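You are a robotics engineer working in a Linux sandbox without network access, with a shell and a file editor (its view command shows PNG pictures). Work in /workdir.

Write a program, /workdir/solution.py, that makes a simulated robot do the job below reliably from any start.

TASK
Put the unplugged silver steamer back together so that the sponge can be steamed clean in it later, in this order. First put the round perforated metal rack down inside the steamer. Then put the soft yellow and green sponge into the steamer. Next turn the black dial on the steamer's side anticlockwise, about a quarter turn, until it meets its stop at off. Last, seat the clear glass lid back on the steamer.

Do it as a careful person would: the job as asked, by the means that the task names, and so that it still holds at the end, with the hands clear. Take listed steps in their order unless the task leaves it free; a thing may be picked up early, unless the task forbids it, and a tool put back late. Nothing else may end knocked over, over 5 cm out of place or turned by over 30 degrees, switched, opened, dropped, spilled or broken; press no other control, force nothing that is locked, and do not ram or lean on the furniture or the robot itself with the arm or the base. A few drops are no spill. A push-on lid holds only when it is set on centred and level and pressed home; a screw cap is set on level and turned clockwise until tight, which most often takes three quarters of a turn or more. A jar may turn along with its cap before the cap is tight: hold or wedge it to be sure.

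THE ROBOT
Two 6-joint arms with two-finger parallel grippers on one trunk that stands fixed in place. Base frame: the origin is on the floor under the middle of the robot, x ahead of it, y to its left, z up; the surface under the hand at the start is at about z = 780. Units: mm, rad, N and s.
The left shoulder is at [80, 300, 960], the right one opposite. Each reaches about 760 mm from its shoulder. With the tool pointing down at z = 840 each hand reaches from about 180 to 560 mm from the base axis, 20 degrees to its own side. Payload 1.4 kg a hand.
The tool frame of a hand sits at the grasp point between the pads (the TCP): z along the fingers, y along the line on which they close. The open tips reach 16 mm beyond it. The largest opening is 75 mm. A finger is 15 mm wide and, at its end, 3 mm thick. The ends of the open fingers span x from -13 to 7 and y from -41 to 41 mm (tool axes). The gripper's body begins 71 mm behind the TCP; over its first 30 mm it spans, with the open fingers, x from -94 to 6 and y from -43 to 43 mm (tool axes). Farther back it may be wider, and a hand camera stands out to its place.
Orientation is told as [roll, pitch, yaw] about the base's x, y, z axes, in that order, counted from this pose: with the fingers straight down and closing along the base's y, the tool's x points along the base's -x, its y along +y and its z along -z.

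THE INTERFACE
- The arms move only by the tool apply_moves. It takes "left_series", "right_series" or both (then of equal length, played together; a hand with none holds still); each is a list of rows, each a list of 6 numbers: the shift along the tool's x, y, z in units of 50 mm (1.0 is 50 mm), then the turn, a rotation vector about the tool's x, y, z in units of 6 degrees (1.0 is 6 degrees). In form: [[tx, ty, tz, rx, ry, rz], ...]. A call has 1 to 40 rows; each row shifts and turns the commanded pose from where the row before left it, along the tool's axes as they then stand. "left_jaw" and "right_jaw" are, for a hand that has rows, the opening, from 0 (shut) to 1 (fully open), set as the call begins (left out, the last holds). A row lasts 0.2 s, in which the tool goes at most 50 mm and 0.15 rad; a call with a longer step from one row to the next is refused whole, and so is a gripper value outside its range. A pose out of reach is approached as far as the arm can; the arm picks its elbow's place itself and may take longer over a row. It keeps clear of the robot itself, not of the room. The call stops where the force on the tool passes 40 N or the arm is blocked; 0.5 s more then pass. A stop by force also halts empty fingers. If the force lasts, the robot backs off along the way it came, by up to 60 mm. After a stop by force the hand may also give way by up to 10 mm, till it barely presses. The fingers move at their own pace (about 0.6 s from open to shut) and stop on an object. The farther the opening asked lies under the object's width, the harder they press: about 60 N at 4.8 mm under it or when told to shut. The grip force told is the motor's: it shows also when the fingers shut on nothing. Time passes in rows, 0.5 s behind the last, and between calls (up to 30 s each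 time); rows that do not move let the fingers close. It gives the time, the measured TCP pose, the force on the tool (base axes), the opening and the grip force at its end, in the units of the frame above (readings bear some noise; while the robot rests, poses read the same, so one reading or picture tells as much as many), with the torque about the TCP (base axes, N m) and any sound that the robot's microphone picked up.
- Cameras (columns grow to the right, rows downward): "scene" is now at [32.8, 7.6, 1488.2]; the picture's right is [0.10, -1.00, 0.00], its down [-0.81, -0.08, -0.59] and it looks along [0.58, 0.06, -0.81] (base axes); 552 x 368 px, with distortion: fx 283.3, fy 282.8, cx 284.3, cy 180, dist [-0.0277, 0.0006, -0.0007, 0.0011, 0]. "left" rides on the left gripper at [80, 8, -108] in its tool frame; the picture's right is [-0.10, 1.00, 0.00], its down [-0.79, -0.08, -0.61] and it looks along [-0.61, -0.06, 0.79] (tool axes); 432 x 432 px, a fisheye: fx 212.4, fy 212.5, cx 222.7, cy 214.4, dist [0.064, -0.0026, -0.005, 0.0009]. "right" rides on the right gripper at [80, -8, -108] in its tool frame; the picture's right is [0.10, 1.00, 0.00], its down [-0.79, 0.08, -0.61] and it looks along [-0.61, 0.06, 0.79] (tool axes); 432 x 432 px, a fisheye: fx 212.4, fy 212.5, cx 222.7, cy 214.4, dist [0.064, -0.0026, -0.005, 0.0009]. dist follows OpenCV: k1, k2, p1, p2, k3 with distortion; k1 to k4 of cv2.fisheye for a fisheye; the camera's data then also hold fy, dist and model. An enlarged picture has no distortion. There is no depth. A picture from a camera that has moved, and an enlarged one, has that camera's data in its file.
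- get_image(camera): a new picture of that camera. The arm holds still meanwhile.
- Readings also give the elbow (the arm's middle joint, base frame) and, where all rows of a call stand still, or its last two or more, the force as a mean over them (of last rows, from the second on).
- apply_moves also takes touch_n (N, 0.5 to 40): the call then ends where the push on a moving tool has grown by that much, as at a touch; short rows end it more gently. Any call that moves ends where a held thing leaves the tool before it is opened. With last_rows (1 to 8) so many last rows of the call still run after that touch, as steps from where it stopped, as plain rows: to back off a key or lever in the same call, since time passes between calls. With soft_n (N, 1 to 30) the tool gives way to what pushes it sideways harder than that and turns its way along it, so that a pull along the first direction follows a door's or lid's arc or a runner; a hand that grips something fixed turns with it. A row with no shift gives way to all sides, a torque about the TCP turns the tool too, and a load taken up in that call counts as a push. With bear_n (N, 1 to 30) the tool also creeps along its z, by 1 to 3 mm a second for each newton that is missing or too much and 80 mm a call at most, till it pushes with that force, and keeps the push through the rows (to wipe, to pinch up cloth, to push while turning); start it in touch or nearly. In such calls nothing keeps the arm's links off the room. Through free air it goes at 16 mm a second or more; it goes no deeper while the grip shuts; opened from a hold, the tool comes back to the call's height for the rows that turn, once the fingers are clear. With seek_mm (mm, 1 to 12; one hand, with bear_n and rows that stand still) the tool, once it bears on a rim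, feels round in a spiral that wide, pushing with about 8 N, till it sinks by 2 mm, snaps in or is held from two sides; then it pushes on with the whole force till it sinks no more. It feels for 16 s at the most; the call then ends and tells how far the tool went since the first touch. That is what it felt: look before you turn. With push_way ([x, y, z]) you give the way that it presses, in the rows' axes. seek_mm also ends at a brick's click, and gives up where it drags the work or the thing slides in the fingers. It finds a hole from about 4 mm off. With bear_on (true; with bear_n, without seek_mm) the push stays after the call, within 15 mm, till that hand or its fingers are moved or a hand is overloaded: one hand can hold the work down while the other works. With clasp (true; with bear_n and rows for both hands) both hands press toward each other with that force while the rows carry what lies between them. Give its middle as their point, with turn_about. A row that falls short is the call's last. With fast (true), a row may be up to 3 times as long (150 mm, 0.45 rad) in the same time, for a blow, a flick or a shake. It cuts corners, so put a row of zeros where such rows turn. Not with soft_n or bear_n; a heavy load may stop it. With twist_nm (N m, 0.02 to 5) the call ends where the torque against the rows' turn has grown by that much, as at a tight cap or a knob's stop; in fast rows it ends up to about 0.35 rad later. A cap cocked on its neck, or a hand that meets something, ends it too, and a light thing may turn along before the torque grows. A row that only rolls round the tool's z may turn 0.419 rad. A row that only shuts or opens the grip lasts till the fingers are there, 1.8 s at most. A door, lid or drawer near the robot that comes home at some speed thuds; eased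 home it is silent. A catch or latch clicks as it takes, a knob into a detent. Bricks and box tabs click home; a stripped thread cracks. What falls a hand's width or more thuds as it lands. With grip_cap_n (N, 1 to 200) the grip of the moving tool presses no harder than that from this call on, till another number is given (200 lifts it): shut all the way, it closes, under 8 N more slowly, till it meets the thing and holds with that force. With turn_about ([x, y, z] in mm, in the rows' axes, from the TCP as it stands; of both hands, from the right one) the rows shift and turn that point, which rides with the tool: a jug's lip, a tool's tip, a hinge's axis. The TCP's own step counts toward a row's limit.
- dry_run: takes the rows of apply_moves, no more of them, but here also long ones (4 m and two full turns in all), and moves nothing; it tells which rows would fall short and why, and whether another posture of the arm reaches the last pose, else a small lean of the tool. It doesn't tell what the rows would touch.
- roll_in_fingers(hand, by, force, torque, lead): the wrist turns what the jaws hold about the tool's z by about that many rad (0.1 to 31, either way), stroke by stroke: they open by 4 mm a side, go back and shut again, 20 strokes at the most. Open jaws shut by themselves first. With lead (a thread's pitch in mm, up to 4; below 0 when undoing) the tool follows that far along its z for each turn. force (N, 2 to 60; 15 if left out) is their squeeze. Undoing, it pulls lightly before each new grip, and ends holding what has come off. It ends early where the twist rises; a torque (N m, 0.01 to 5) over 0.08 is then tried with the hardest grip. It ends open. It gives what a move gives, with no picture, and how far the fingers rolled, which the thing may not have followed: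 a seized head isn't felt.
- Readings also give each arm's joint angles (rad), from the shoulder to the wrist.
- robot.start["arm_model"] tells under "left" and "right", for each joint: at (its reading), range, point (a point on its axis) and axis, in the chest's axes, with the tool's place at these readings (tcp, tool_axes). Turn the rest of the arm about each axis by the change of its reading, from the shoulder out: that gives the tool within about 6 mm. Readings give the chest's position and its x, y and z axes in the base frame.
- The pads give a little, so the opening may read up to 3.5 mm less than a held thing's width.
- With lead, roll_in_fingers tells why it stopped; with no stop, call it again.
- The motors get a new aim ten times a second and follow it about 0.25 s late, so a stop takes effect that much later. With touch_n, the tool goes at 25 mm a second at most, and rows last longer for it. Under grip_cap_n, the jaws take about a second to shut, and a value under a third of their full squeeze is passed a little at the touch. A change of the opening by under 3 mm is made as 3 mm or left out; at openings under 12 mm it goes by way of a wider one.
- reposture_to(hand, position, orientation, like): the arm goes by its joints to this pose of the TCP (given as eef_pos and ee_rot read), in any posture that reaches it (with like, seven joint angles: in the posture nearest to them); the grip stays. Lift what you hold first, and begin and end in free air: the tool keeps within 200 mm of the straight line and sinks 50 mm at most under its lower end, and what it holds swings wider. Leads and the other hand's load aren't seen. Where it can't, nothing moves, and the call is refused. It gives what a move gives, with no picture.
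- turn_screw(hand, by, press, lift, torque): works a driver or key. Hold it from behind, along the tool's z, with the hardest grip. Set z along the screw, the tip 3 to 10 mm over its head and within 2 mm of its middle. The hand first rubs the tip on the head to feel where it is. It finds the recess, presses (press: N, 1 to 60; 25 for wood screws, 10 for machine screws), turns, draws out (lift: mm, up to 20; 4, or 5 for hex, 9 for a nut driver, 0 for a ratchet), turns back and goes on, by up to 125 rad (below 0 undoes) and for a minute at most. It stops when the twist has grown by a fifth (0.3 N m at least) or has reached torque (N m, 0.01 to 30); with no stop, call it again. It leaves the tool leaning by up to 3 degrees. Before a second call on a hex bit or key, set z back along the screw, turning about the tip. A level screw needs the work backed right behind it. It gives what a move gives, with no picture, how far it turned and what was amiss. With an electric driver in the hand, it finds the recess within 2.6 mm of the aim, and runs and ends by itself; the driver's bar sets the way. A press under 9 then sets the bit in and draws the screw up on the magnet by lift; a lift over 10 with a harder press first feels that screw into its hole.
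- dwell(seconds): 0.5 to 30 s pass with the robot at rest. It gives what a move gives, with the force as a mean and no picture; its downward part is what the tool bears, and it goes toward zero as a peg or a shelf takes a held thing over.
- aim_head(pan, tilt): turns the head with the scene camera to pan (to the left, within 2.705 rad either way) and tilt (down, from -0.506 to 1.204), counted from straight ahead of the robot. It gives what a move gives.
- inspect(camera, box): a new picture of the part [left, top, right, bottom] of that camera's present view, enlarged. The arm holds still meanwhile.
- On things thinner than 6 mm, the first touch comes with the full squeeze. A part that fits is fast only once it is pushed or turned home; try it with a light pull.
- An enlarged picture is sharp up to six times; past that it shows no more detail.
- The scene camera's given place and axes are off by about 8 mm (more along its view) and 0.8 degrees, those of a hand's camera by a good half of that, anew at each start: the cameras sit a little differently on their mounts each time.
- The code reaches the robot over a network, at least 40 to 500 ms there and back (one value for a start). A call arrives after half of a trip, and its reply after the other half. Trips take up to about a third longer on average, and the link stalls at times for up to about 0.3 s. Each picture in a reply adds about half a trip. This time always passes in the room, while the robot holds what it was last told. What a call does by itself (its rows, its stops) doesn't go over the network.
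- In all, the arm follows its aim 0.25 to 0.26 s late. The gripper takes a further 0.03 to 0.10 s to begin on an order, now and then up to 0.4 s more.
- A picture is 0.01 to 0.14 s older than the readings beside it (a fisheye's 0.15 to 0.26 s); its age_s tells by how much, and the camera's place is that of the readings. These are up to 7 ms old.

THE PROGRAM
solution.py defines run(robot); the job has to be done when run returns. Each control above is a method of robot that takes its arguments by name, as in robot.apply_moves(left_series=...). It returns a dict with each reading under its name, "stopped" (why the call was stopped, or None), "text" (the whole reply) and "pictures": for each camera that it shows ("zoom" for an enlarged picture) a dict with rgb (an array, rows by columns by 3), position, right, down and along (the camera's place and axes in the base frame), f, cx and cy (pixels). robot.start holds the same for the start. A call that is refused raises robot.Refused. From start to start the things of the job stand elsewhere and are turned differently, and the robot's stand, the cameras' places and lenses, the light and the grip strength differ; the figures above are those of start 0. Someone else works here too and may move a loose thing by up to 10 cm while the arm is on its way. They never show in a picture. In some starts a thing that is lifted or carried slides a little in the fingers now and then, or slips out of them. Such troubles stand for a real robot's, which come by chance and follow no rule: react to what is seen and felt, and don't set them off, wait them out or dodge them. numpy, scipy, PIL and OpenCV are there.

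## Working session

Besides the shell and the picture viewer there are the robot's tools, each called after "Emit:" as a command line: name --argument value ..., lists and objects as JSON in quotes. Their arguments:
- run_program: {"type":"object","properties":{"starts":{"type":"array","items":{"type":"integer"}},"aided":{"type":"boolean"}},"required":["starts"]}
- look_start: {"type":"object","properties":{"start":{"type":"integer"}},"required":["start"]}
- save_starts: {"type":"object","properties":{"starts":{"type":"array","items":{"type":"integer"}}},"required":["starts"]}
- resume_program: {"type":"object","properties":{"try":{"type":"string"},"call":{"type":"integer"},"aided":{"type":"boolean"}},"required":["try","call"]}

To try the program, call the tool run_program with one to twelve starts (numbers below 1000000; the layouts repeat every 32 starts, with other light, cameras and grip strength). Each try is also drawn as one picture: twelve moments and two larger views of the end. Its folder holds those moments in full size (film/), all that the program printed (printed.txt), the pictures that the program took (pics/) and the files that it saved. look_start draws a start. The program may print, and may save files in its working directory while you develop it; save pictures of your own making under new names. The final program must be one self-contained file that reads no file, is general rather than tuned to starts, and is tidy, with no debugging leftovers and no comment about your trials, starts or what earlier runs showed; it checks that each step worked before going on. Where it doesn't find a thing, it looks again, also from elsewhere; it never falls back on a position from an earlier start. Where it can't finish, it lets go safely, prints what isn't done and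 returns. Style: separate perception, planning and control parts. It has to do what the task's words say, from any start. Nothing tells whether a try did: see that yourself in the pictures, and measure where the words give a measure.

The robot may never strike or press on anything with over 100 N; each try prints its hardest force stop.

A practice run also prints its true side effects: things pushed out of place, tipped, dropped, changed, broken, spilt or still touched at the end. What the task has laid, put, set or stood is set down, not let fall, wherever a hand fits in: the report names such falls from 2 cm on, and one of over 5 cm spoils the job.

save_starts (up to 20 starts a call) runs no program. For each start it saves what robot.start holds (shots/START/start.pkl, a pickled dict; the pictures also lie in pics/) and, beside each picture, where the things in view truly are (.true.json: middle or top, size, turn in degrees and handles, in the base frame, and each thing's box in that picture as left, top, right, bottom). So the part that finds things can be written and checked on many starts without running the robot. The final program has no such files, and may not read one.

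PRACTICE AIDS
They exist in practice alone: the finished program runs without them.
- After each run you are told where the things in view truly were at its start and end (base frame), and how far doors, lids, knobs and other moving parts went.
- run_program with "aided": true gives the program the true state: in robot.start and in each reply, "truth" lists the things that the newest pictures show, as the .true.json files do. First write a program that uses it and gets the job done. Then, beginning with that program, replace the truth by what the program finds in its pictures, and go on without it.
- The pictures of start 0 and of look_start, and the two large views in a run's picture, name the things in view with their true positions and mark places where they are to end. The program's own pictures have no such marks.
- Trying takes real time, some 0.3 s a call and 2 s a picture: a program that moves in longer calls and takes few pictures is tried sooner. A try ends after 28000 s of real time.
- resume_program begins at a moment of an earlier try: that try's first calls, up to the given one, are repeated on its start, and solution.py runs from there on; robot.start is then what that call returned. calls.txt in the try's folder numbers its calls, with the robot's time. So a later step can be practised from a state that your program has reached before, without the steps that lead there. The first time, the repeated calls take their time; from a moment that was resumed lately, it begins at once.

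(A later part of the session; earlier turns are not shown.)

```bash
cd /workdir; cat src/b_things.py; cat src/hooks.py src/x3.py src/x8.py src/x7.py; cat dev/z8.py dev/ed.py
```

```text
def sponge_outline():
    """The far edges of the green top, and on the near sides the seam under the green and the lower edge."""
    parts = []
    for out, along, reach, half in ((X, Y, 46.5, 24), (-X, Y, 46.5, 24), (Y, X, 31.5, 39), (-Y, X, 31.5, 39)):
        for side, middle in ((-out, out * 1.5 + Z * 15.7), (out, Z * 10.4), (out, -out * 0.7 - Z * 14.5)):
            middle = middle + out * reach
            parts.append(seen_from(side, segment(middle - along * half, middle + along * half, 10)))
    return np.vstack(parts)


def handle_outline(out):
    """The outer edge and the ends of the top of a steamer's handle, and the lower edge of its nearer end."""
    above, middle = out + Z * 0.6, out * 132 - Z * 34
    parts = [seen_from(above, segment(middle - X * 31, middle + X * 31, 12))]
    for end in (-X, X):
        top, foot = end * 36 - Z * 30, end * 37 - Z * 44
        parts.append(seen_from(above, segment(top + out * 112, top + out * 128, 6)))
        parts.append(seen_from(end + out * 0.3, segment(foot + out * 108, foot + out * 130, 8)))
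    return np.vstack(parts)


RACK_EDGE = ring(RACK_RADIUS, count=90)
HOLE_CENTRES = np.vstack([heading(np.arange(count) * 2 * math.pi / count - rad(17.2)) * radius
                          for count, radius in ((6, 18), (12, 34), (18, 50), (24, 66))])
RACK_HOLES = np.vstack([ring(4, count=4, centre=centre, phase=i) for i, centre in enumerate(HOLE_CENTRES)])
STEAMER_RIM = np.vstack([ring(107.7, -0.6, bulge=1.5), ring(93.1, -1.7, bulge=1.5)])
STEAMER_OUTLINE = np.vstack([STEAMER_RIM, handle_outline(Y), handle_outline(-Y)])
FINGER_OUTLINE_OFFSET = np.array([1.2, -0.8, -3.3])
LID_RIM = np.vstack([ring(106.6, 13, bulge=1.5), ring(94.2, 16.7, phase=0.04, bulge=1.5),
                     seen_from_inside(ring(87, 6.5, 48, bulge=1.5))])
LID_OUTLINE = np.vstack([LID_RIM, ring(22, 56, 36)])
KNOB_OUTLINE = np.vstack([ring(106.6, 13, 60)[11:50], ring(94.5, 16.7, 60, phase=0.05)[10:50],
                          ring(105.5, 10.8, 60)[22:39], segment([0, -15, 63], [0, 15, 63], 10),
                          *(segment([0, side * r0, z0], [0, side * r1, z1], count) for side in (-1, 1)
                            for r0, z0, r1, z1, count in ((10.8, 40, 10.8, 46, 8), (13.8, 48, 19.8, 51.8, 5),
                                                          (20.8, 53.8, 20.5, 58.5, 10)))])
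DIAL_OUTLINE = np.vstack([ring(35.5, -13, 60), ring(15.5, count=30), rectangle(16.2, 4.6, Z * 10, 1.5),
                          *(segment([7, y, 10], [16, y, 10], 10) for y in (-1.2, 1.2))])


def dark_inside(view, frames):
    return -view.contrast(view.pale, frames, disc(80), ring(101, count=24)[:, 0])


def pale_plate(view, frames):
    return view.contrast(view.pale, frames, disc(76), ring(92, count=24)[:, 0])


def dark_knob(view, frames):
    return -view.contrast(view.pale, frames, disc(17, 56, 12), ring(36, 56, 16)[:, 0])


def white_pointer(view, frames):
    stripe = np.linspace([8, 0, 10], [15, 0, 10], 4)
    return view.contrast(view.pale, frames, stripe, np.vstack([stripe + 3 * Y, stripe - 3 * Y]))


def sponge_colour(view, frames):
    return 0.5 * view.contrast(view.spongy, frames, disc(1, count=24) * [44, 28, 0] + Z * 15, ring(68, 5, 16)[:, 0])


class Shape:
    """How a thing looks: a coarse outline to find it by, a fine one to measure it by, and a cue of its shades.

    The fine outline repeats with the period; the coarse one is tried at so many turns within it.
    """

    def __init__(self, coarse, fine, cue, period, turns=1):
        self.coarse, self.fine, self.cue, self.period, self.turns = coarse, fine, cue, period, turns

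    def candidates(self, view, height, count=3):
        """The likeliest places of the thing anywhere on the table."""
        x, y = np.meshgrid(np.arange(150.0, 800, 6), np.arange(-600.0, 600, 6))
        frames = frame(np.c_[x.ravel(), y.ravel(), np.full(x.size, height)])
        likely = frames[np.argsort(-self.cue(view, frames))[:1500], None]
        likely = (likely @ turns_about_z(self.period, self.turns)).reshape(-1, 4, 4)
        return peaks(view, likely, view.support(likely, self.coarse, 1.6) + self.cue(view, likely), 15, count)

    def measure(self, view, guess, reach, lean, depth=14.0, turned=False):
        """The thing's frame near a guess and its support; with turned, the guess says nothing of its turn."""
        starts = guess @ turns_about_z(self.period, self.turns if turned else 1)
        T = max((fit(view, self.coarse, T, reach, depth, [lean, lean, 0.15], count=300) for T in starts), key=lambda found: found[1])[0]
        if turned:
            frames = T @ turns_about_z(self.period, round(self.period / rad(1.5)))
            T = frames[np.argmax(view.support(frames, self.fine, 2.0))]
        return fit(view, self.fine, T, 2.0, depth / 2, [lean / 2, lean / 2, 0.06], None, (2.8, 2.0, 1.3), 60)


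SHAPES = {'steamer': Shape(STEAMER_RIM, STEAMER_OUTLINE, dark_inside, math.pi, 6),
          'rack': Shape(RACK_EDGE, np.vstack([RACK_EDGE, RACK_HOLES]), pale_plate, math.pi / 3),
          'sponge': Shape(sponge_outline(), sponge_outline(), sponge_colour, math.pi, 10),
          'lid': Shape(LID_OUTLINE, LID_OUTLINE, dark_knob, math.pi / 2, 3),
          'dial': Shape(DIAL_OUTLINE, DIAL_OUTLINE, None, math.pi),
          'held lid': Shape(LID_RIM, LID_RIM, None, math.pi / 2, 3),
          'knob': Shape(KNOB_OUTLINE, KNOB_OUTLINE, None, 2 * math.pi)}
SHAPES['held rack'] = SHAPES['rack']


def finger_outline(opening):
    edges = (((7, 2.2, 14), (7, 7.4, -14), 10), ((7, 11.3, -22), (7, 23, -52), 10),
             ((-9.1, 0, 14), (-27.7, 0, -12), 6), ((7, 0.3, 15.8), (7, 2.2, 15.8), 2))
    return np.vstack([segment((a + Y * opening / 2) * [1, side, 1], (b + Y * opening / 2) * [1, side, 1], count)
                      for side in (-1, 1) for a, b, count in edges])


def mount_error(view, tool, opening):
    """The shift, in tool axes, from where a hand camera is said to sit to where its own fingers show it to be."""
    seen, support = fit(view, finger_outline(opening), tool, 6.0, 6.0, 0.0)
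    return FINGER_OUTLINE_OFFSET - origin(np.linalg.inv(tool) @ seen), support


def levelling(camera, rack):
    """The correction of the scene camera that makes the rack, as it was seen, stand level on the table."""
    turn = rotation(np.cross(axis(rack, 2), Z))
    sight = turn @ (origin(rack) - origin(camera))
    way = unit(sight) - Z
    shift = way * (RESTING_Z['rack'] - origin(camera)[2] - sight[2]) / way[2]
    return frame(origin(camera) + shift, turn) @ frame(-origin(camera))


def upright(T, height):
    return frame(origin(T) * [1, 1, 0] + Z * height, rotation(Z * azimuth(axis(T, 0))))


def legs_shown(view, rack):
    """How well a view from the side shows legs where the rack's frame has them."""
    legs = np.vstack([segment(out * 56 - Z * 12, out * 47 - Z * 52, 14) for out in heading(np.arange(3) * 2 * math.pi / 3)])
    across = unit(np.cross(origin(rack) - origin(view.camera), Z))
    shifts = np.arange(-7.0, 7.1, 0.5)[:, None] * across
    return float(np.max(sum(view.support(moved(rack, shifts + across * side), legs, 1.5) for side in (-2.2, 2.2))) / 2)


def rack_inside(view, steamer):
    """The rack's frame in the steamer, at any lean that it can rest at, found by its holes; and its support."""
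    middle = origin(steamer) - Z * (POT_DEPTH - RACK_HEIGHT - 2)
    scale, shade = view.pixels_per_mm(middle), np.log(view.brightness + 0.02)
    spots = np.tanh(12 * (cv2.GaussianBlur(shade, (0, 0), 5.5 * scale) - cv2.GaussianBlur(shade, (0, 0), 2.4 * scale)))

    def on_holes(view, frames):
        return view.sample(spots, place(frames, HOLE_CENTRES)).mean(-1)

    leans = [heading(way) * lean for lean in np.radians(np.arange(0, 57, 7))
             for way in np.linspace(0, 2 * math.pi, 1 + int(45 * lean), endpoint=False)]
    span = np.arange(-21, 22, 3.5)
    shifts = np.array([[x, y, 0] for x in span for y in span])
    starts = []
    for lean in leans:
        near = shifts[norm(shifts) < 9 + 18 * norm(lean)]
        frames = (frame(middle + near, rotation(lean))[:, None] @ turns_about_z(math.pi / 3, 15)).reshape(-1, 4, 4)
        scores = on_holes(view, frames)
        starts.append((scores.max(), frames[np.argmax(scores)]))
    starts.sort(key=lambda start: -start[0])
    fits = [fit(view, SHAPES['rack'].fine, T, 3.0, 10.0, [0.08, 0.08, 0.05], on_holes, (2.0, 1.3, 1.3), 60) for _, T in starts[:8]]
    return max(fits, key=lambda fit: fit[1])


def sponge_inside(view, steamer):
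    """How much of the sponge's colour shows on the rack in the steamer, in areas of the sponge's face."""
    plate = steamer @ frame(-Z * (POT_DEPTH - RACK_HEIGHT - SPONGE_HALF[2]))
    share = (view.sample(view.spongy, place(plate[None], disc(85, count=600))) > 0.4).mean()
    return float(share * math.pi * 85 ** 2 / (4 * SPONGE_HALF[0] * SPONGE_HALF[1]))


def dial_turn(view, dial):
    """The turn of the dial's pointer anticlockwise from level, judged against the zero mark; and its support."""
    fits = [fit(view, DIAL_OUTLINE, dial @ spin(turn), 40.0, 20.0, [0.14, 0.14, 0.14], white_pointer)
            for turn in np.radians(range(-15, 106, 15))]
    bar, support = max(fits, key=lambda found: found[1] + white_pointer(view, found[0][None])[0])
    turns = azimuth(axis(np.linalg.inv(dial) @ bar, 0)) + np.radians(range(-9, 10))
    zero = np.array([0, 27.7, -13])
    digit, beside = zero + ring(1, count=12)[:, 0] * [1.4, 2.3, 0], zero + np.outer([-3.2, 0, 3.2], X)
    return turns[np.argmax(view.contrast(view.pale, bar @ spin(-turns), digit, beside))], support


# ======== dev hooks ========
import pickle,time,sys
np.set_printoptions(precision=1,suppress=True,linewidth=220)
LOG=[];NAMES={'rack':'steaming rack','steamer':'food steamer','sponge':'sponge','dial':'food steamer heat dial','lid':'food steamer lid'}
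TRUTH={};TAG=[''];OUT=[];N=[0];JOB=[None]
def say(*a):
    if not OUT: OUT.append(open('trace.txt','w'))
    print(*a,file=OUT[0],flush=True)
def caller(k=2,n=2):
    f=sys._getframe(k);o=[]
    while f and len(o)<n:
        if f.f_code.co_name not in('call','follow','picture','hand_view','close_up','wrapped','<module>','enter','<genexpr>','<lambda>'): o.append(f.f_code.co_name)
        f=f.f_back
    return '<'.join(o)
def describe(T):
    R=T[:3,:3];z=R[:,2];az=math.atan2(z[1],z[0]);el=math.asin(np.clip(-z[2],-1,1));y=np.array([-math.sin(az),math.cos(az),0]);x=np.cross(y,z)
    return '%s%s'%(T[:3,3].round().astype(int),np.degrees([az,el,math.atan2(R[:,0]@y,R[:,0]@x)]).round().astype(int))
def thing(T): return '%s yaw %.0f tilt %.1f high %.0f'%(origin(T),np.degrees(azimuth(axis(T,0))),np.degrees(tilt(T)),np.degrees(azimuth(-axis(T,2))))
def truth_frame(name,t):
    c=np.array(t['centre'],float)
    if name=='sponge':
        k=np.array(t['corners'])[:,:2];e=k[1]-k[0];f=k[2]-k[1];yaw=azimuth(e if norm(e)>norm(f) else f)
    else: yaw=rad(t['yaw']+{'steamer':-90,'rack':17.2,'lid':0}[name])
    return frame([c[0],c[1],RESTING_Z[name]],rotation(Z*yaw))
def brief(t): return ' '.join('%s %s'%(k[0],v) for k,v in t.items() if k in('centre','yaw','tilt','now'))
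_call=Link.call
def call(self,control,**a):
    N[0]+=1
    try: r=_call(self,control,**a)
    except Trouble as e: say('   !! refused',N[0],e);raise
    now={n:t for t in r.get('truth',[]) for n in NAMES if NAMES[n]==t['name']}
    for n,t in now.items():
        if n not in TRUTH or brief(TRUTH[n])!=brief(t): say('      TRUE',n,brief(t))
    TRUTH.update(now)
    for t in r.get('truth',[]):
        if 'plug' in t['name'] and TRUTH.get('plug')!=brief(t): TRUTH['plug']=brief(t);say('      PLUG',brief(t))
    if r.get('pictures'):
        LOG.append(dict(n=N[0],tag=caller(1,3),control=control,args=a,truth=now,things=dict(JOB[0].things) if JOB[0] else {},readings={k:v for k,v in self.readings.items() if k not in('pictures','text','truth')}))
        pickle.dump(LOG,open('log.pkl','wb'))
    notes=[(k,v) for k,v in r.items() if k not in self.robot.start and not any(w in k for w in('so far','allow','mean','truth','taken','times;'))]
    if notes or r.get('stopped'): say('   !!',N[0],r.get('stopped'),notes)
    return r
Link.call=call
_follow=Hand.follow
def follow(self,path,*a,**k):
    try: _follow(self,path,*a,**k)
    finally:
        s,t=self.lag();say('  %d %s %s %s lag %s %.1f sag %s F %s op %.1f'%(N[0],self.name[0],caller(),describe(self.tool()),s.round().astype(int),np.degrees(norm(t)),np.degrees(self.sag).round().astype(int),np.round(self.read('force')).astype(int),self.read('opening')))
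Hand.follow=follow
_both=Job.shift_both
def shift_both(job,*a,**k):
    try: _both(job,*a,**k)
    finally:
        for self in job.hands:
            s,t=self.lag();say('  %d %s both %s lag %s %.0f V %.1f err %.0f Fz %.0f op %.1f'%(N[0],self.name[0],describe(self.tool()),s.round().astype(int),np.degrees(norm(t)),getattr(self,'burden',0),norm(origin(self.aim-self.reading())),self.read('force')[2],self.read('opening')))
Job.shift_both=shift_both
_set_jaw=Hand.set_jaw
def set_jaw(self,*a,**k):
    try: _set_jaw(self,*a,**k)
    finally: say('  %d %s jaw %s %s op %.1f'%(N[0],self.name[0],caller(),describe(self.tool()),self.read('opening')))
Hand.set_jaw=set_jaw
_print=print
def print(*a,**k):
    _print(*a,**k)
    if 'file' not in k: say('PRINT',*a)
_picture=Eyes.picture
def picture(self,*a,**k):
    v=_picture(self,*a,**k);LOG[-1]['camera']=v.camera;v.index=len(LOG)-1;pickle.dump(LOG,open('log.pkl','wb'));return v
Eyes.picture=picture
_measure=Shape.measure
def measure(self,view,guess,*a,**k):
    T,q=_measure(self,view,guess,*a,**k);name=[n for n in SHAPES if SHAPES[n] is self][0]
    if hasattr(view,'index'): LOG[view.index].setdefault('fits',[]).append((name,guess,T,q,a,k));pickle.dump(LOG,open('log.pkl','wb'))
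    if JOB[0]: say('    %d fit %s %s %.2f %s off %s %s'%(N[0],name,caller(2,2),q,thing(T),origin(T-guess).round(),np.degrees(turn_between(guess,T)).round()))
    return T,q
Shape.measure=measure
def traced(name,show):
    f=globals()[name]
    def wrapped(*a,**k):
        r=f(*a,**k)
        if JOB[0]: say('    %s'%name,show(r,*a))
        return r
    globals()[name]=wrapped
for n_,s_ in dict(legs_shown=lambda r,v,T:'%.2f yaw %.0f'%(r,np.degrees(azimuth(axis(T,0)))%120),mount_error=lambda r,*a:r,
    plan_rack_entry=lambda r,P,*a:'%.0f %s hold %s'%(r[1],thing(P.arm.tool(r[0][-1])@P.load[1]),origin(P.load[1])),plan_rack_press=lambda r,P,*a:'%.0f %s'%(r[1],describe(P.arm.tool(r[0][-1]))),
    plan_sponge_entry=lambda r,P,*a:'%.0f %s'%(r[1],thing(P.arm.tool(r[0][-1])@P.load[1])),plan_dial=lambda r,*a:'%.0f'%r[2],sponge_inside=lambda r,*a:'%.2f'%r,dial_turn=lambda r,*a:'%.2f turn %.0f'%(r[1],np.degrees(r[0]))).items():
    if n_ in globals(): traced(n_,s_)
traced('rack_inside',lambda r,v,S:'%.2f %s rel %s'%(r[1],thing(r[0]),origin(r[0])-30*axis(r[0],2)-origin(S)))
_attempt=attempt
def attempt(step,*a,**k):
    JOB[0]=step.__self__;say('=====',step.__name__)
    return _attempt(step,*a,**k)
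def run(robot):
    job=Job(robot);JOB[0]=job;job.prepare();job.find('steamer');hand=job.hands[0];ok=[]
    for i in range(3):
        say('===== put_lid')
        try:
            if i: job.recover();job.find_lid_on_steamer()
            job.seat_lid(hand,True);ok.append(int(job.is_seated(job.find_lid_on_steamer())))
            while not ok[-1] and len(ok)<7:
                say('===== nudge');job.seat_lid(hand,False);ok.append(2*job.is_seated(job.find_lid_on_steamer()))
        except Trouble as t:
            print(t)
            if job.find('lid') is not None: say('on table');break
    print('seated',*ok)
_recheck=Job.recheck;SEEN=set()
def recheck(self,name):
    for h in self.hands:
        if name=='steamer' and h.load and h.load[0] not in SEEN:
            SEEN.add(h.load[0]);raise Trouble('injected '+h.load[0])
    _recheck(self,name)
Job.recheck=recheck
from lib import *
import re
for p in sys.argv[1:]:
 for r in runs(p):
  L=open(f'/workdir/runs/{r}/trace.txt').read().split('\n');S=None;lid=None;hist=[]
  for l in L:
    m=re.match(r'\s+TRUE (\w+) c (\[.*?\]).* t (\S+)',l)
    if m and m[1]=='steamer': S=np.array(eval(m[2]))
    if m and m[1]=='lid': lid=(np.array(eval(m[2])),m[3])
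    m=re.match(r'\s+\d+ [lr] (jaw )?(\S*(?:lower_lid|slide_lid)\S*) \[(.*?)\]\[(.*?)\](?: lag \[(.*?)\])?',l)
    if m:
        d=(lid[0]-S*[1,1,0]-[0,0,1045]).astype(int);hist.append('%s %d,%d,%d t%s%s'%(m[2][:3],*d,lid[1],'(%s)'%m[5].split()[2] if m[5] else ''))
        if m[1] and "let" in m[2]: print(r[1:].replace('_start','/'),'dip',m[4].split()[1],' | '.join(hist[-9:]),'pot',(S-S0)[:2].astype(int));hist=[]
        if len(hist)==1: S0=S
def sub(p,*pairs):
    p='/workdir/src/'+p;s=open(p).read()
    for a,b in pairs:
        if isinstance(a,tuple):
            i=s.index(a[0]);j=s.index(a[1],i) if a[1] else len(s);s=s[:i]+b+s[j:]
        else:
            assert a in s,(p,a);s=s.replace(a,b)
    open(p,'w').write(s)
```

```bash
cd /workdir; cat src/c_plan.py src/c_steps.py
```

```text
# ---------------------------------------------------------------- planning

def corner(a, b):
    """Signed distance to the region where both signed distances are negative."""
    return np.hypot(np.maximum(a, 0), np.maximum(b, 0)) + np.minimum(np.maximum(a, b), 0)


def distance_to(name, thing, points):
    x, y, z = np.moveaxis((points - origin(thing)) @ thing[:3, :3], -1, 0)
    r = np.hypot(x, y)
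    if name == 'steamer':
        wall = corner(np.maximum(r - RIM_OUTER + np.minimum(-0.03 * z, 4), RIM_INNER + 0.04 * z - r), z)
        return np.minimum(wall, corner(corner(np.abs(np.abs(y) - 118) - 17, np.abs(x) - 38), np.abs(z + 38) - 10))
    if name == 'dial':
        return corner(r - 17, np.abs(z + 3) - 13)
    if name == 'sponge':
        return corner(corner(np.abs(x) - SPONGE_HALF[0], np.abs(y) - SPONGE_HALF[1]), np.abs(z) - SPONGE_HALF[2])
    if name == 'rack':
        return corner(r - RACK_RADIUS, z)
    return np.minimum(corner(r - LID_RADIUS, z - 38 + 24 * (r / LID_RADIUS) ** 2), corner(r - 22, z - 63))


def limb_distance(points, start, end):
    limb, offset = (end - start)[:, None], points - start[:, None]
    share = np.clip((offset * limb).sum(-1) / (limb * limb).sum(-1), 0, 1)[..., None]
    return norm(offset - share * limb)


def hand_spheres(opening, side):
    """Spheres (x, y, z, radius) that cover the fingers, the gripper and its camera, in the tool frame."""
    spheres = [[-44, 0, z, 31] for z in (-110, -130, -150)] + [[-82, 0, -104, 14], [-44, 0, -170, 38]]
    spheres += [[x, side * 6, -128, 8] for x in range(-5, 75, 12)] + [[88, side * 8, -128, 21]]
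    finger_edges = (((6, 1.5, 13), (6, 5, -15)), ((6, 9, -26), (6, 25, -58)), ((-6, 1.5, 13), (-30, 5, -12)),
                    ((-45, 9, -24), (-90, 25, -59)), ((6, 25, -66), (-90, 25, -66)))
    for sign in (-1, 1):
        for a, b in finger_edges:
            spheres += [[x, sign * (y + opening / 2), z, 2] for x, y, z in np.linspace(a, b, 4)]
        spheres += [[x, sign * 39, z, 4] for x in (2, -21, -44, -67, -90) for z in (-75, -92)]
        spheres += [[x, sign * 14, z, 4] for x in (2, -90) for z in (-75, -92)]
    spheres = np.array(spheres, float)
    spheres[:, 3] += 4 + 0.04 * norm(spheres[:, :3])
    return spheres


def load_spheres(name, hold):
    """Spheres that cover a thing held at the given frame within the tool frame."""
    around = heading(np.arange(24) * math.pi / 12)
    if name == 'rack':
        legs = around[::8]
        points = np.vstack([around * RACK_RADIUS, legs * 52 - Z * 30, legs * 46 - Z * 57])
    elif name == 'lid':
        points = around * LID_RADIUS
    else:
        points = np.array([[x, y, z] for x in (-1, 0, 1) for y in (-1, 1) for z in (-1, 1)]) * SPONGE_HALF
    return np.c_[place(hold, points), np.full(len(points), 4.5)]


class Arm:
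    """Kinematics of one arm. Its bias takes a pose as the motors read it to the pose that the cameras see."""

    JOINTS = [0, 1, 3, 4, 5, 6]
    LIMB_RADII = [60, 56] + [52] * 6
    STIFFNESS = 1000 * np.array([80, 80, 55, 17, 10, 10])

    def __init__(self, start, name):
        model, chest = start['arm_model'][name], np.array(start['chest position'])
        at, point, span, axes = (np.array(model[key], float)[self.JOINTS] for key in ('at', 'point', 'range', 'axis'))
        self.side = 1 if name == 'left' else -1
        self.at, self.points = at, point + chest
        self.crosses = [np.cross(np.eye(3), unit(a)) for a in axes]
        self.end = frame(model['tcp'] + chest, Rotation.from_matrix(np.array(model['tool_axes']).T).as_matrix())
        self.hard_limits, self.limits = span.T + [[0.01], [-0.01]], span.T + [[0.08], [-0.08]]
        self.hard_limits[0, 2], self.limits[0, 2] = 0.4, 0.6
        self.forget_bias()

    def forget_bias(self):
        self.bias_shift, self.bias_turn = np.zeros(3), np.zeros(3)

    def biased(self, reading):
        return moved(reading, self.bias_shift, self.bias_turn)

    def set_bias(self, reading, seen):
        self.bias_shift, self.bias_turn = origin(seen) - origin(reading), turn_between(reading, seen)

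    def chain(self, q):
        """Tool frames, as they would be read, and joint places for a stack of postures."""
        R, t, joints = np.tile(np.eye(3), (len(q), 1, 1)), np.zeros((len(q), 3)), []
        for i, K in enumerate(self.crosses):
            joints.append(R @ self.points[i] + t)
            angle = (q[:, i] - self.at[i])[:, None, None]
            R = R @ (np.eye(3) + np.sin(angle) * K + (1 - np.cos(angle)) * (K @ K))
            t = joints[-1] - R @ self.points[i]
        return frame(t, R) @ self.end, np.stack(joints, 1)

    def tool(self, q):
        return self.biased(self.chain(q[None])[0][0])

    def body(self, q, spheres):
        """Tool frames; centres and radii of spheres that cover the hand and the arm; their distance to the robot."""
        reading, joints = self.chain(q)
        shoulder, elbow, wrist, knuckle = np.moveaxis(joints[:, 1:5], 1, 0)
        forearm = [wrist + (elbow - wrist) * share for share in np.linspace(0, 1, 6)]
        limbs = np.stack([knuckle, (knuckle + wrist) / 2, *forearm], 1)
        own = np.concatenate([place(reading, spheres[:, :3]), limbs], 1)
        distance = corner(own[..., 0] - TRUNK_FRONT, own[..., 2] - TRUNK_TOP)
        distance[:, :-6] = np.minimum(distance[:, :-6], limb_distance(own[:, :-6], shoulder, elbow) - 65)
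        T = self.biased(reading)
        points = np.concatenate([place(T, spheres[:, :3]), limbs + self.bias_shift], 1)
        return T, points, np.r_[spheres[:, 3], self.LIMB_RADII], distance

    def give(self, q, force):
        """How far the soft joints must be led for the tool to exert a force."""
        places = origin(self.chain(q + 1e-4 * np.eye(7, 6, -1))[0])
        return (places[1:] - places[0]) / 1e-4 @ force / self.STIFFNESS

    def bearing(self, point):
        return azimuth(point - self.points[0])

    def reach(self, thing):
        return norm((origin(thing) - self.points[1])[..., :2])

    def seeds(self, point, count=12, roll=0.0, spread=2.0):
        """Postures to start a search from: toward a point, with the tool rolled by about so much."""
        swing, last = -self.side * self.bearing(point), -self.side * roll
        return np.random.default_rng(0).uniform([swing - 0.3, 0.2, 0.5, 0.0, 0.9, last - spread],
                                                [swing + 0.3, 1.0, 1.6, 1.2, 2.2, last + spread], (count, 6))

    def solve(self, residual, seeds, rounds=40):
        """Least squares over the joints from several seeds at once; returns the postures and misfits, best first."""
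        low, high = self.limits
        q = np.clip(np.atleast_2d(seeds), low, high)
        damping, r = np.full(len(q), 300.0), residual(q)
        for _ in range(rounds):
            nudged = residual((q[:, None] + 1e-4 * np.eye(6)).reshape(-1, 6)).reshape(len(q), 6, -1)
            J = (nudged - r[:, None]) / 1e-4
            slope = (J @ r[..., None])[..., 0]
            free = ~(((q <= low) & (slope > 0)) | ((q >= high) & (slope < 0)))
            J = J * free[..., None]
            normal = J @ J.transpose(0, 2, 1) + damping[:, None, None] * np.eye(6)
            step = -np.linalg.solve(normal, (slope * free)[..., None])[..., 0]
            trial = np.clip(q + step * np.minimum(1, 0.4 / (np.abs(step).max(1, keepdims=True) + 1e-9)), low, high)
            trial_r = residual(trial)
            better = norm(trial_r) < norm(r)
            q[better], r[better] = trial[better], trial_r[better]
            damping = np.clip(np.where(better, damping / 3, damping * 5), 1e-2, 1e9)
            if np.abs(step).max() < 2e-4:
                break
        order = np.argsort(norm(r))
        return q[order], norm(r)[order]


def pose_goal(target, stiffness=100.0):
    """Residuals that draw the tool to a frame; the stiffness weighs turns against shifts."""
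    return lambda T: columns(origin(T) - origin(target), stiffness * (T - target)[:, :3, :3].reshape(-1, 9))


class Planner:
    """Finds postures and paths for one arm, with a given opening and load, among given things.

    While the fingers go for one thing, which is then left out, the wrist gives the others a wider berth.
    """

    def __init__(self, arm, things, opening, load=None, without=None, margin=0.0):
        self.arm, self.load, self.margin = arm, load, margin
        self.things = {name: thing for name, thing in things.items() if name != without}
        self.spheres = hand_spheres(opening, arm.side)
        if load is not None:
            self.spheres = np.vstack([self.spheres, load_spheres(*load)])
        self.berth = np.r_[np.zeros(len(self.spheres)), np.full(len(Arm.LIMB_RADII), 0 if without is None else 12)]

    def gaps(self, q):
        """Tool frames, and how far each sphere of the arm is from the nearest thing."""
        T, points, radii, distance = self.arm.body(q, self.spheres)
        distance = np.minimum(distance, points[..., 2] - TABLE_Z - np.clip(0.1 * norm(points - origin(T)[:, None]) - 7, -5, 10))
        for name, thing in self.things.items():
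            distance = np.minimum(distance, distance_to(name, thing, points) - self.berth)
        return T, distance - radii - self.margin

    def posture(self, goal, seeds, near=None):
        """The posture that best meets a goal and keeps clear; and its misfit."""
        def residual(q):
            T, gaps = self.gaps(q)
            return columns(goal(T), 2 * np.minimum(gaps, 0), 20 * (q - (q if near is None else near)))

        if np.ndim(seeds) == 2:
            seeds = np.vstack([seeds, self.arm.solve(lambda q: goal(self.arm.biased(self.arm.chain(q)[0])), seeds, 8)[0]])
        postures, misfits = self.arm.solve(residual, seeds)
        return postures[0], float(misfits[0])

    def track(self, goals, q):
        """Postures that meet one goal after another, each near the one before; and the worst misfit."""
        path, worst = [], 0.0
        for goal in goals:
            q, misfit = self.posture(goal, q, near=q)
            path.append(q)
            worst = max(worst, misfit)
        return path, worst

    def line(self, q, shift, turn=0.0, stiffness=60.0):
        """Postures that shift the tool along a straight line and turn it about the vertical; and the worst misfit."""
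        start, count = self.arm.tool(q), max(math.ceil(norm(shift) / 20), 1)
        shares = np.arange(1, count + 1) / count
        return self.track([pose_goal(moved(start, shift * share, Z * turn * share), stiffness) for share in shares], q)

    def route(self, start, end, berth=40.0):
        """A path through free air: the straight one in joint space, bent where it passes too near to something."""
        share = np.linspace(0, 1, 21)[1:, None]

        def paths(bends):
            bent = np.sin(math.pi * share) * bends[:, None, :6] + np.sin(2 * math.pi * share) * bends[:, None, 6:]
            return np.clip(start + share * (end - start) + bent, *self.arm.hard_limits)

        def score(bends):
            gaps = self.gaps(paths(bends).reshape(-1, 6))[1].min(1).reshape(len(bends), -1)
            crowding = np.maximum(berth - gaps, 0) ** 2 + 20 * np.maximum(8 - gaps, 0) ** 2
            return -crowding.mean(1) - 400 * norm(bends) ** 2

        bends = np.zeros(12)
        if score(bends[None])[0] < -10:
            bends = search(score, bends, [0.25] * 6 + [0.12] * 6, rounds=12, count=64)[0]
        return list(paths(bends[None])[0])


def plan_rest(arm):
    """A posture swung out to the side, clear of the work and of the scene camera's view."""
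    bearing = arm.side * rad(62)
    target = frame(arm.points[0] * [1, 1, 0] + heading(bearing) * 370 + Z * 1010, tool_axes(bearing, rad(60)))
    return Planner(arm, {}, 75).posture(pose_goal(target), arm.seeds(origin(target), 4))[0]


def plan_look(planner, point, eye, near=None):
    """A posture from which the hand camera, as near to the given eye as it gets, sees a point past the fingers."""
    side = planner.arm.side
    lens, gaze = np.array([[80.0, 8.0 * side, -108.0]]), unit([-0.35, -0.04 * side, 0.94])

    def goal(T):
        camera = place(T, lens)[:, 0]
        return columns(0.25 * (camera - eye), 70 * (T[:, :3, :3] @ gaze - unit(point - camera)))
    return planner.posture(goal, planner.arm.seeds(point) if near is None else near, near)[0]



OUT_OF_REACH = 40.0
RACK_STAND_OFF = 68.0
LID_OVERSHOOT = 4.0


def held(hold, goal):
    """Turns a goal for a held thing's frames into one for the tool's."""
    return lambda T: goal(T @ hold)


def level_goal(point, stiffness=150.0):
    return lambda T: columns(origin(T) - point, stiffness * (axis(T, 2) - Z))


def plan_grasp(planner, goals, seeds, back, up):
    """Of several goals with their costs, the one that is best to reach and to leave.

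    Returns its index, the grasp's posture and the posture that stands off from it.
    """
    plans = []
    for index, (goal, cost) in enumerate(goals):
        if plans and cost > min(plan[0] for plan in plans):
            continue
        q, misfit = planner.posture(goal, seeds)
        way, worst = planner.line(q, -back * axis(planner.arm.tool(q), 2) + up * Z)
        plans.append((cost + misfit + worst, misfit, index, q, way[-1]))
    _, misfit, *plan = min(plans, key=lambda plan: plan[0])
    if misfit > OUT_OF_REACH:
        raise Trouble('it is out of reach')
    return plan


def plan_steamer_place(arms, things):
    """The nearest frame that the steamer can be carried to and where both arms reach down to its floor."""
    x, y = np.meshgrid(*[np.arange(-200.0, 201, 5)] * 2)
    shifts = np.c_[x.ravel(), y.ravel(), np.zeros(x.size)]
    way = moved(things['steamer'], np.multiply.outer(np.linspace(0, 1, 9), shifts))
    cost = norm(shifts) + sum(10 * np.maximum(arm.reach(way[-1]) - DEEP_REACH + 30, 0) for arm in arms)
    for name in things.keys() - {'steamer', 'dial'}:
        room = apart(way, things[name]) - RADIUS[name] - RADIUS['steamer']
        cost += 30 * np.maximum(np.minimum(room[0], 0) - room.min(0), 0)
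    return way[-1, np.argmin(cost)]


def rim_goal(steamer, way, dip):
    """The fingers straddle the rim where it faces a way, and dip along it with the camera underneath."""
    point = origin(steamer) + way * (RIM_INNER + RIM_OUTER) / 2 - Z * 12
    return lambda T: columns(origin(T) - point, 120 * (axis(T, 1) - way * np.sign(way[1])),
                             40 * (axis(T, 2)[:, 2] + math.sin(dip)))


def plan_rim_approach(planner, steamer, far, way, seeds):
    """Postures that bring the open fingers down over the rim, dipping no more than they can at the carry's far end."""
    q = planner.posture(rim_goal(moved(far, Z * 20), way, rad(50)), seeds)[0]
    dip = max(math.asin(-axis(planner.arm.tool(q), 2)[2]), rad(34))
    q, misfit = planner.posture(rim_goal(steamer, way, dip), seeds)
    if misfit > OUT_OF_REACH:
        raise Trouble("the steamer's rim is out of reach")
    return planner.line(q, Z * 35 - 70 * axis(planner.arm.tool(q), 2))[0][::-1] + [q]


def rack_hold(arm, leg, slant=rad(35)):
    """The rack in the fingers: a leg lies so far round from the pinch, its middle at a slant from the tool's z."""
    toward = np.array([math.sin(slant), 0, math.cos(slant)])
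    x = np.array([math.sin(leg - slant), 0, -math.cos(leg - slant)])
    up = -arm.side * Y
    return frame(60 * toward, np.c_[x, np.cross(up, x), up])


def pinch_goal(rack, hold):
    """The fingers pinch the plate's edge, one above the other; they may dip where the hand needs room."""
    target = rack @ np.linalg.inv(hold)
    return lambda T: columns(origin(T) - origin(target), 120 * (axis(T, 0) - axis(target, 0)),
                             30 * (axis(T, 2) - axis(target, 2) + 0.1 * Z))


def plan_rack_grasp(planner, rack):
    """Returns the rack's frame by the leg to grasp it near, its hold, and the grasp's posture."""
    choices = []
    for leg, cost in ((25, 0), (34, 2), (-35, 4), (43, 6), (-44, 8), (55, 16)):
        for turned in rack @ turns_about_z(2 * math.pi, 3):
            hold = rack_hold(planner.arm, rad(leg))
            aside = abs(wrap(azimuth(axis(turned @ np.linalg.inv(hold), 2)) - planner.arm.bearing(origin(rack))))
            choices += [(turned, hold, cost + 3 * aside)] * int(aside < rad(80))
    choices.sort(key=lambda choice: choice[2])
    seeds = planner.arm.seeds(origin(rack), 6, -planner.arm.side * math.pi / 2, 0.3)
    index, grasp, _ = plan_grasp(planner, [(pinch_goal(*c[:2]), c[2]) for c in choices], seeds, RACK_STAND_OFF, 0)
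    return *choices[index][:2], grasp


def plan_rack_approach(planner, rack, hold, q):
    """Postures that slide the open fingers, level, from clear of the plate over its edge."""
    grasp = planner.posture(pinch_goal(rack, hold), q)[0]
    return planner.line(grasp, -RACK_STAND_OFF * unit(axis(planner.arm.tool(grasp), 2) * [1, 1, 0]))[0][::-1] + [grasp]


def plan_entry(planner, goal, depth, seeds, near):
    """Postures that lower the load straight down by a depth to a goal in the steamer; and their misfit."""
    hold, steamer = planner.load[1], planner.things['steamer']
    inside = held(hold, lambda T: columns(goal(T), np.maximum(apart(T, steamer) - 65, 0)))
    q, misfit = planner.posture(inside, seeds, near)
    low = planner.arm.tool(q) @ hold

    def raised(lift):
        return held(hold, lambda T: columns((origin(T - low) - Z * lift) * [0.6, 0.6, 1],
                                            60 * (axis(T, 2) - axis(low, 2)), 8 * (axis(T, 0) - axis(low, 0))))

    return planner.track([raised(lift) for lift in range(20, depth + 1, 20)], q)[0][::-1] + [q], misfit


def plan_rack_entry(planner, near=None):
    """The rack goes in nearly on edge, as the hand holds it by its rim, and comes to stand on the steamer's floor."""
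    rim = origin(planner.things['steamer'])

    def standing(R):
        lean = tilt(R)
        lowest = origin(R)[:, 2] - RACK_RADIUS * np.sin(np.minimum(lean, math.pi / 2))
        return columns(0.7 * (lowest - rim[2] + POT_DEPTH), 0.2 * (origin(R) - rim)[:, :2], 14 * (lean - rad(60)),
                       57 * np.maximum(lean - rad(82), 0), 12 * (axis(R, 2)[:, 0] + 0.55))

    return plan_entry(planner, standing, 220, planner.arm.seeds(rim, 12, 0.0, 0.5), near)


def plan_rack_press(planner, rack):
    """Postures that bring the shut fingertips in and press the rack's raised leg down; and how far they stay short."""
    rim, way = origin(planner.things['steamer']), unit(axis(rack, 0) * [1, 1, 0])
    plate = rim - Z * (POT_DEPTH - RACK_HEIGHT)

    def tip(T):
        return origin(T) + 15 * axis(T, 2)

    def pressed(T):
        out, aside, up = np.array([way, np.cross(Z, way), Z]) @ (tip(T) - plate).T
        return columns(0.05 * (out - 48), outside(out, 45, 66), 0.4 * aside, 0.3 * up,
                       200 * np.maximum(axis(T, 2)[:, 2] + 0.55, 0))

    q = planner.posture(pressed, planner.arm.seeds(rim, 16))[0]
    end = tip(planner.arm.tool(q))
    start = origin(rack) + axis(rack, 0) * ((end - rim) @ way) + Z * 15
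    above = (start + rim) / 2 * [1, 1, 0] + Z * (rim[2] + 45)
    points = np.vstack([np.linspace(end, start, 5)[1:], np.linspace(start, above, 5)[1:]])
    path = planner.track([lambda T, point=point: (tip(T) - point) * [1, 1, 0.6] for point in points], q)[0]
    return path[::-1] + [q], end[2] - plate[2]


def sponge_hold(dip):
    """The sponge in the fingers, taken near one end with the tool dipping so much; the rest extends under the camera."""
    return np.linalg.inv(frame([27, 0, 9], tool_axes(0.0, dip)))


def plan_sponge_entry(planner, near=None):
    """The sponge goes in as level as the hand can hold it there, till it bears lightly on the rack."""
    rim = origin(planner.things['steamer'])
    corners = np.array([[x, y, z] for x in (-1, 1) for y in (-1, 1) for z in (-1, 1)]) * SPONGE_HALF
    plate = rim[2] - POT_DEPTH + RACK_HEIGHT

    def lying(S):
        return columns(place(S, corners)[..., 2].min(1) - plate + 6, 0.15 * (origin(S) - rim)[:, :2],
                       8 * axis(S, 0)[:, 2], 30 * axis(S, 1)[:, 2], 80 * np.maximum(tilt(S) - rad(62), 0))

    return plan_entry(planner, lying, 180, planner.arm.seeds(rim, 8, 0.0, 0.4), near)


def dial_goal(dial, turn, off=0.0):
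    """The pads lie on the dial's bar as it stands after a turn; the fingers may lean within the bar's plane."""
    bar = dial @ spin(turn)
    tip = np.array([[7.0, 0, 15], [-7, 0, 15], [-24, 0, -8]])

    def goal(T):
        local = np.linalg.inv(bar) @ T
        corners = place(local, tip)
        pad = corners[:, :2].mean(1) - 4 * axis(local, 2)
        across = axis(local, 1)
        return columns(0.5 * pad[:, 0], pad[:, 1], corners[..., 2].min(1) - 1 - off,
                       120 * across[:, 0], 45 * across[:, 2], 12 * (axis(local, 2) + Z),
                       60 * np.maximum(axis(local, 2)[:, 2] + 0.7, 0), 100 * np.maximum(axis(T, 2)[:, 2] + 0.17, 0))
    return goal


def plan_dial(planner, dial, start):
    """Postures that come in to the dial, those that turn it a little past its stop, and their worst misfit."""
    plans, end = [], DIAL_OFF + rad(12)
    for roll in (-math.pi / 2, math.pi / 2):
        seeds = planner.arm.seeds(origin(dial), 8, roll - start, 0.4)
        q = planner.posture(dial_goal(dial, start), seeds)[0]
        turning, misfit = planner.track([dial_goal(dial, turn) for turn in np.linspace(start, end, 11)], q)
        leaving, worst = planner.track([dial_goal(dial, start, off) for off in (10, 20, 30)], q)
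        plans.append((leaving[::-1] + [q], turning, max(misfit, worst)))
    return min(plans, key=lambda plan: plan[2])


def knob_goal(lid, dip):
    """The fingers reach a little past the middle of the lid's knob, from any bearing, with the camera underneath."""
    knob = origin(lid) + axis(lid, 2) * KNOB_HEIGHT
    return lambda T: columns(origin(T) - axis(T, 2) * [5, 5, 0] - knob, 150 * axis(T, 1)[:, 2],
                             90 * (axis(T, 2)[:, 2] + math.sin(dip)), 90 * (axis(T, 0)[:, 2] + math.cos(dip)))


def plan_lid_hover(planner, hold):
    """The posture that holds the lid level and high, as nearly over the steamer as the arm gets with reach to spare.

    Also returns its misfit.
    """
    above = origin(planner.things['steamer']) + Z * 140

    def high(lid):
        return columns((origin(lid) - above) * [0.2, 0.2, 1], 150 * (axis(lid, 2) - Z))

    q, misfit = planner.posture(held(hold, high), planner.arm.seeds(above, 6, 0.0, 0.4))
    return planner.line(q, -Z * 40)[0][-1], misfit
```

```bash
cd /workdir/dev; python z8.py 033 | grep -E '/83|/35|/87'; echo; grep -B8 -A3 '!!' ../runs/033_start83/trace.txt | cut -c1-200 | head -70
```

```text
33/35 dip 32 set -17,9,118 t3(0) | bri 0,0,45 t2(2) | bri 1,1,14 t2(5) | set 1,1,15 t1(4) | bri -2,-1,12 t1(1) | bri -1,-1,2 t1(-3) | low -1,0,0 t0(-6) | gri -1,0,0 t0 | let -1,0,0 t0 pot [0 0]
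33/35 dip 27 go< -7,0,111 t3(8) | set -4,3,118 t3(1) | bri -1,-2,51 t2(-3) | bri 2,-1,21 t2(-1) | bri 0,1,15 t1(-1) | bri -1,1,3 t1(-3) | low -1,-1,0 t0(-4) | gri -1,-1,0 t0 | let -1,-1,0 t0 pot [0 0]
33/83 dip 24 set -1,0,24 t1(-5) | set 0,0,4 t1(14) | bri 2,-1,1 t0(12) | set 0,0,3 t0(9) | set 0,0,4 t0(9) | bri 1,-1,1 t0(-1) | low 1,-1,0 t0(-4) | gri 1,-1,0 t0 | let 1,-1,0 t0 pot [0 0]
33/83 dip 25 bri -3,4,13 t1(7) | set 0,3,15 t1(5) | bri 1,1,4 t2(8) | set 1,1,4 t2(8) | set 1,1,4 t2(8) | bri 2,-1,2 t1(-3) | low 0,0,0 t0(-4) | gri 0,0,0 t0 | let -4,1,4 t2 pot [0 0]
33/83 dip 19 set 2,-2,8 t1(4) | set 2,-2,8 t1(4) | bri 4,-4,6 t1(-8) | low 5,-4,5 t2(-10) | gri 5,-4,5 t3 | sli 3,-2,4 t2(-9) | sli 0,0,4 t2(-8) | sli -2,1,0 t0(-4) | let -10,4,5 t3 pot [0 0]
33/83 dip 25 lea -10,4,5 t3(3) | sli -7,4,5 t3(4) | sli -4,2,4 t2(4) | sli 0,1,0 t0(8) | let 0,1,0 t0 pot [0 0]

  60 l jaw grip<grasp_lid [ 591  -88 1064][-36  25   0] op 42.4
      TRUE lid c [587.0, -68.0, 1049.0] y 152.0 t 1
  61 l lift<seat_lid [ 590  -86 1070][-36  29   0] lag [ 1  1 39] 5.6 sag [0 0 0 0 0 0] F [-11   7 -10] op 42.4
      TRUE lid c [585.0, -64.0, 1083.0] y 153.0 t 2
  62 l lift<seat_lid [ 588  -82 1106][-35  26   0] lag [ 2 -2 37] 6.4 sag [ 0 -1 -1 -1  0  0] F [ 7 -4  1] op 42.4
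      TRUE lid c [588.0, -65.0, 1130.0] y 153.0 t 9
  63 l lower_lid<seat_lid [ 581  -67 1178][-35  14  -1] lag [ 0 -3 28] 5.3 sag [ 0 -1 -1 -1  0  0] F [11 -8  3] op 42.4
      TRUE lid c [582.0, -62.0, 1114.0] y 153.0 t 5
   !! 64 stopped in row 6 (left hand): the arm was blocked; the commanded pose is now the measured one [('stopped in row 6 (left hand)', 'the arm was blocked; the commanded pose is now the measured on
  64 l settle<lower_lid [ 576  -67 1159][-36  18  -1] lag [ 5 -3 46] 9.3 sag [ 0 -1 -2 -3  0  0] F [ 1 -1 -2] op 42.4
      TRUE lid c [520.0, -25.0, 1109.0] y 152.0 t 6
  65 l go<lower_lid [ 517  -35 1151][-36  28   0] lag [ 4 -1 20] 4.8 sag [ 0 -1 -2 -3  0  0] F [ 7 -5  1] op 42.4
--
  97 l settle<grasp_lid [ 584  -84 1065][-35  26   0] lag [1 0 5] 0.8 sag [0 0 0 0 0 0] F [-2  2 -1] op 69.5
      TRUE lid c [586.0, -66.0, 1049.0] y 154.0 t 2
  98 l jaw grip<grasp_lid [ 584  -84 1065][-36  26   0] op 42.6
    99 fit held lid measure<slide_lid_home 0.37 [ 580.6  -78.5 1018.2] yaw -114 tilt 2.7 high 141 off [0. 2. 2.] [1. 0. 1.]
      TRUE lid c [588.0, -67.0, 1049.0] y 154.0 t 2
  100 l slide_lid_home<seat_lid [ 586  -85 1064][-36  26   0] lag [ 3 -1  6] 1.5 sag [0 0 0 0 0 0] F [-7  5  1] op 42.6
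    101 fit held lid measure<slide_lid_home 0.37 [ 582.   -79.3 1017.9] yaw -113 tilt 2.5 high 143 off [ 1. -1. -0.] [-0. -0.  1.]
      TRUE lid c [589.0, -67.0, 1049.0] y 159.0 t 2
   !! 102 stopped in row 3 (left hand): the force on the tool passed its limit at 40 N (the readings are from after the stop); the commanded pose is now the measured one [('stopped in row 3 (left hand
  102 l slide_lid_home<seat_lid [ 584  -84 1063][-36  27   1] lag [0 1 0] 0.1 sag [0 0 0 0 0 0] F [-4  3  0] op 42.8
PRINT a move fell short: stopped in row 3 (left hand): the force on the tool passed its limit at 40 N (the readings are from after the stop); the commanded pose is now the measured one
    104 fit lid measure<find 0.12 [675.5  32.7 779.7] yaw -32 tilt 1.4 high 24 off [-2.  3. -0.] [ 1. -1. -2.]
```

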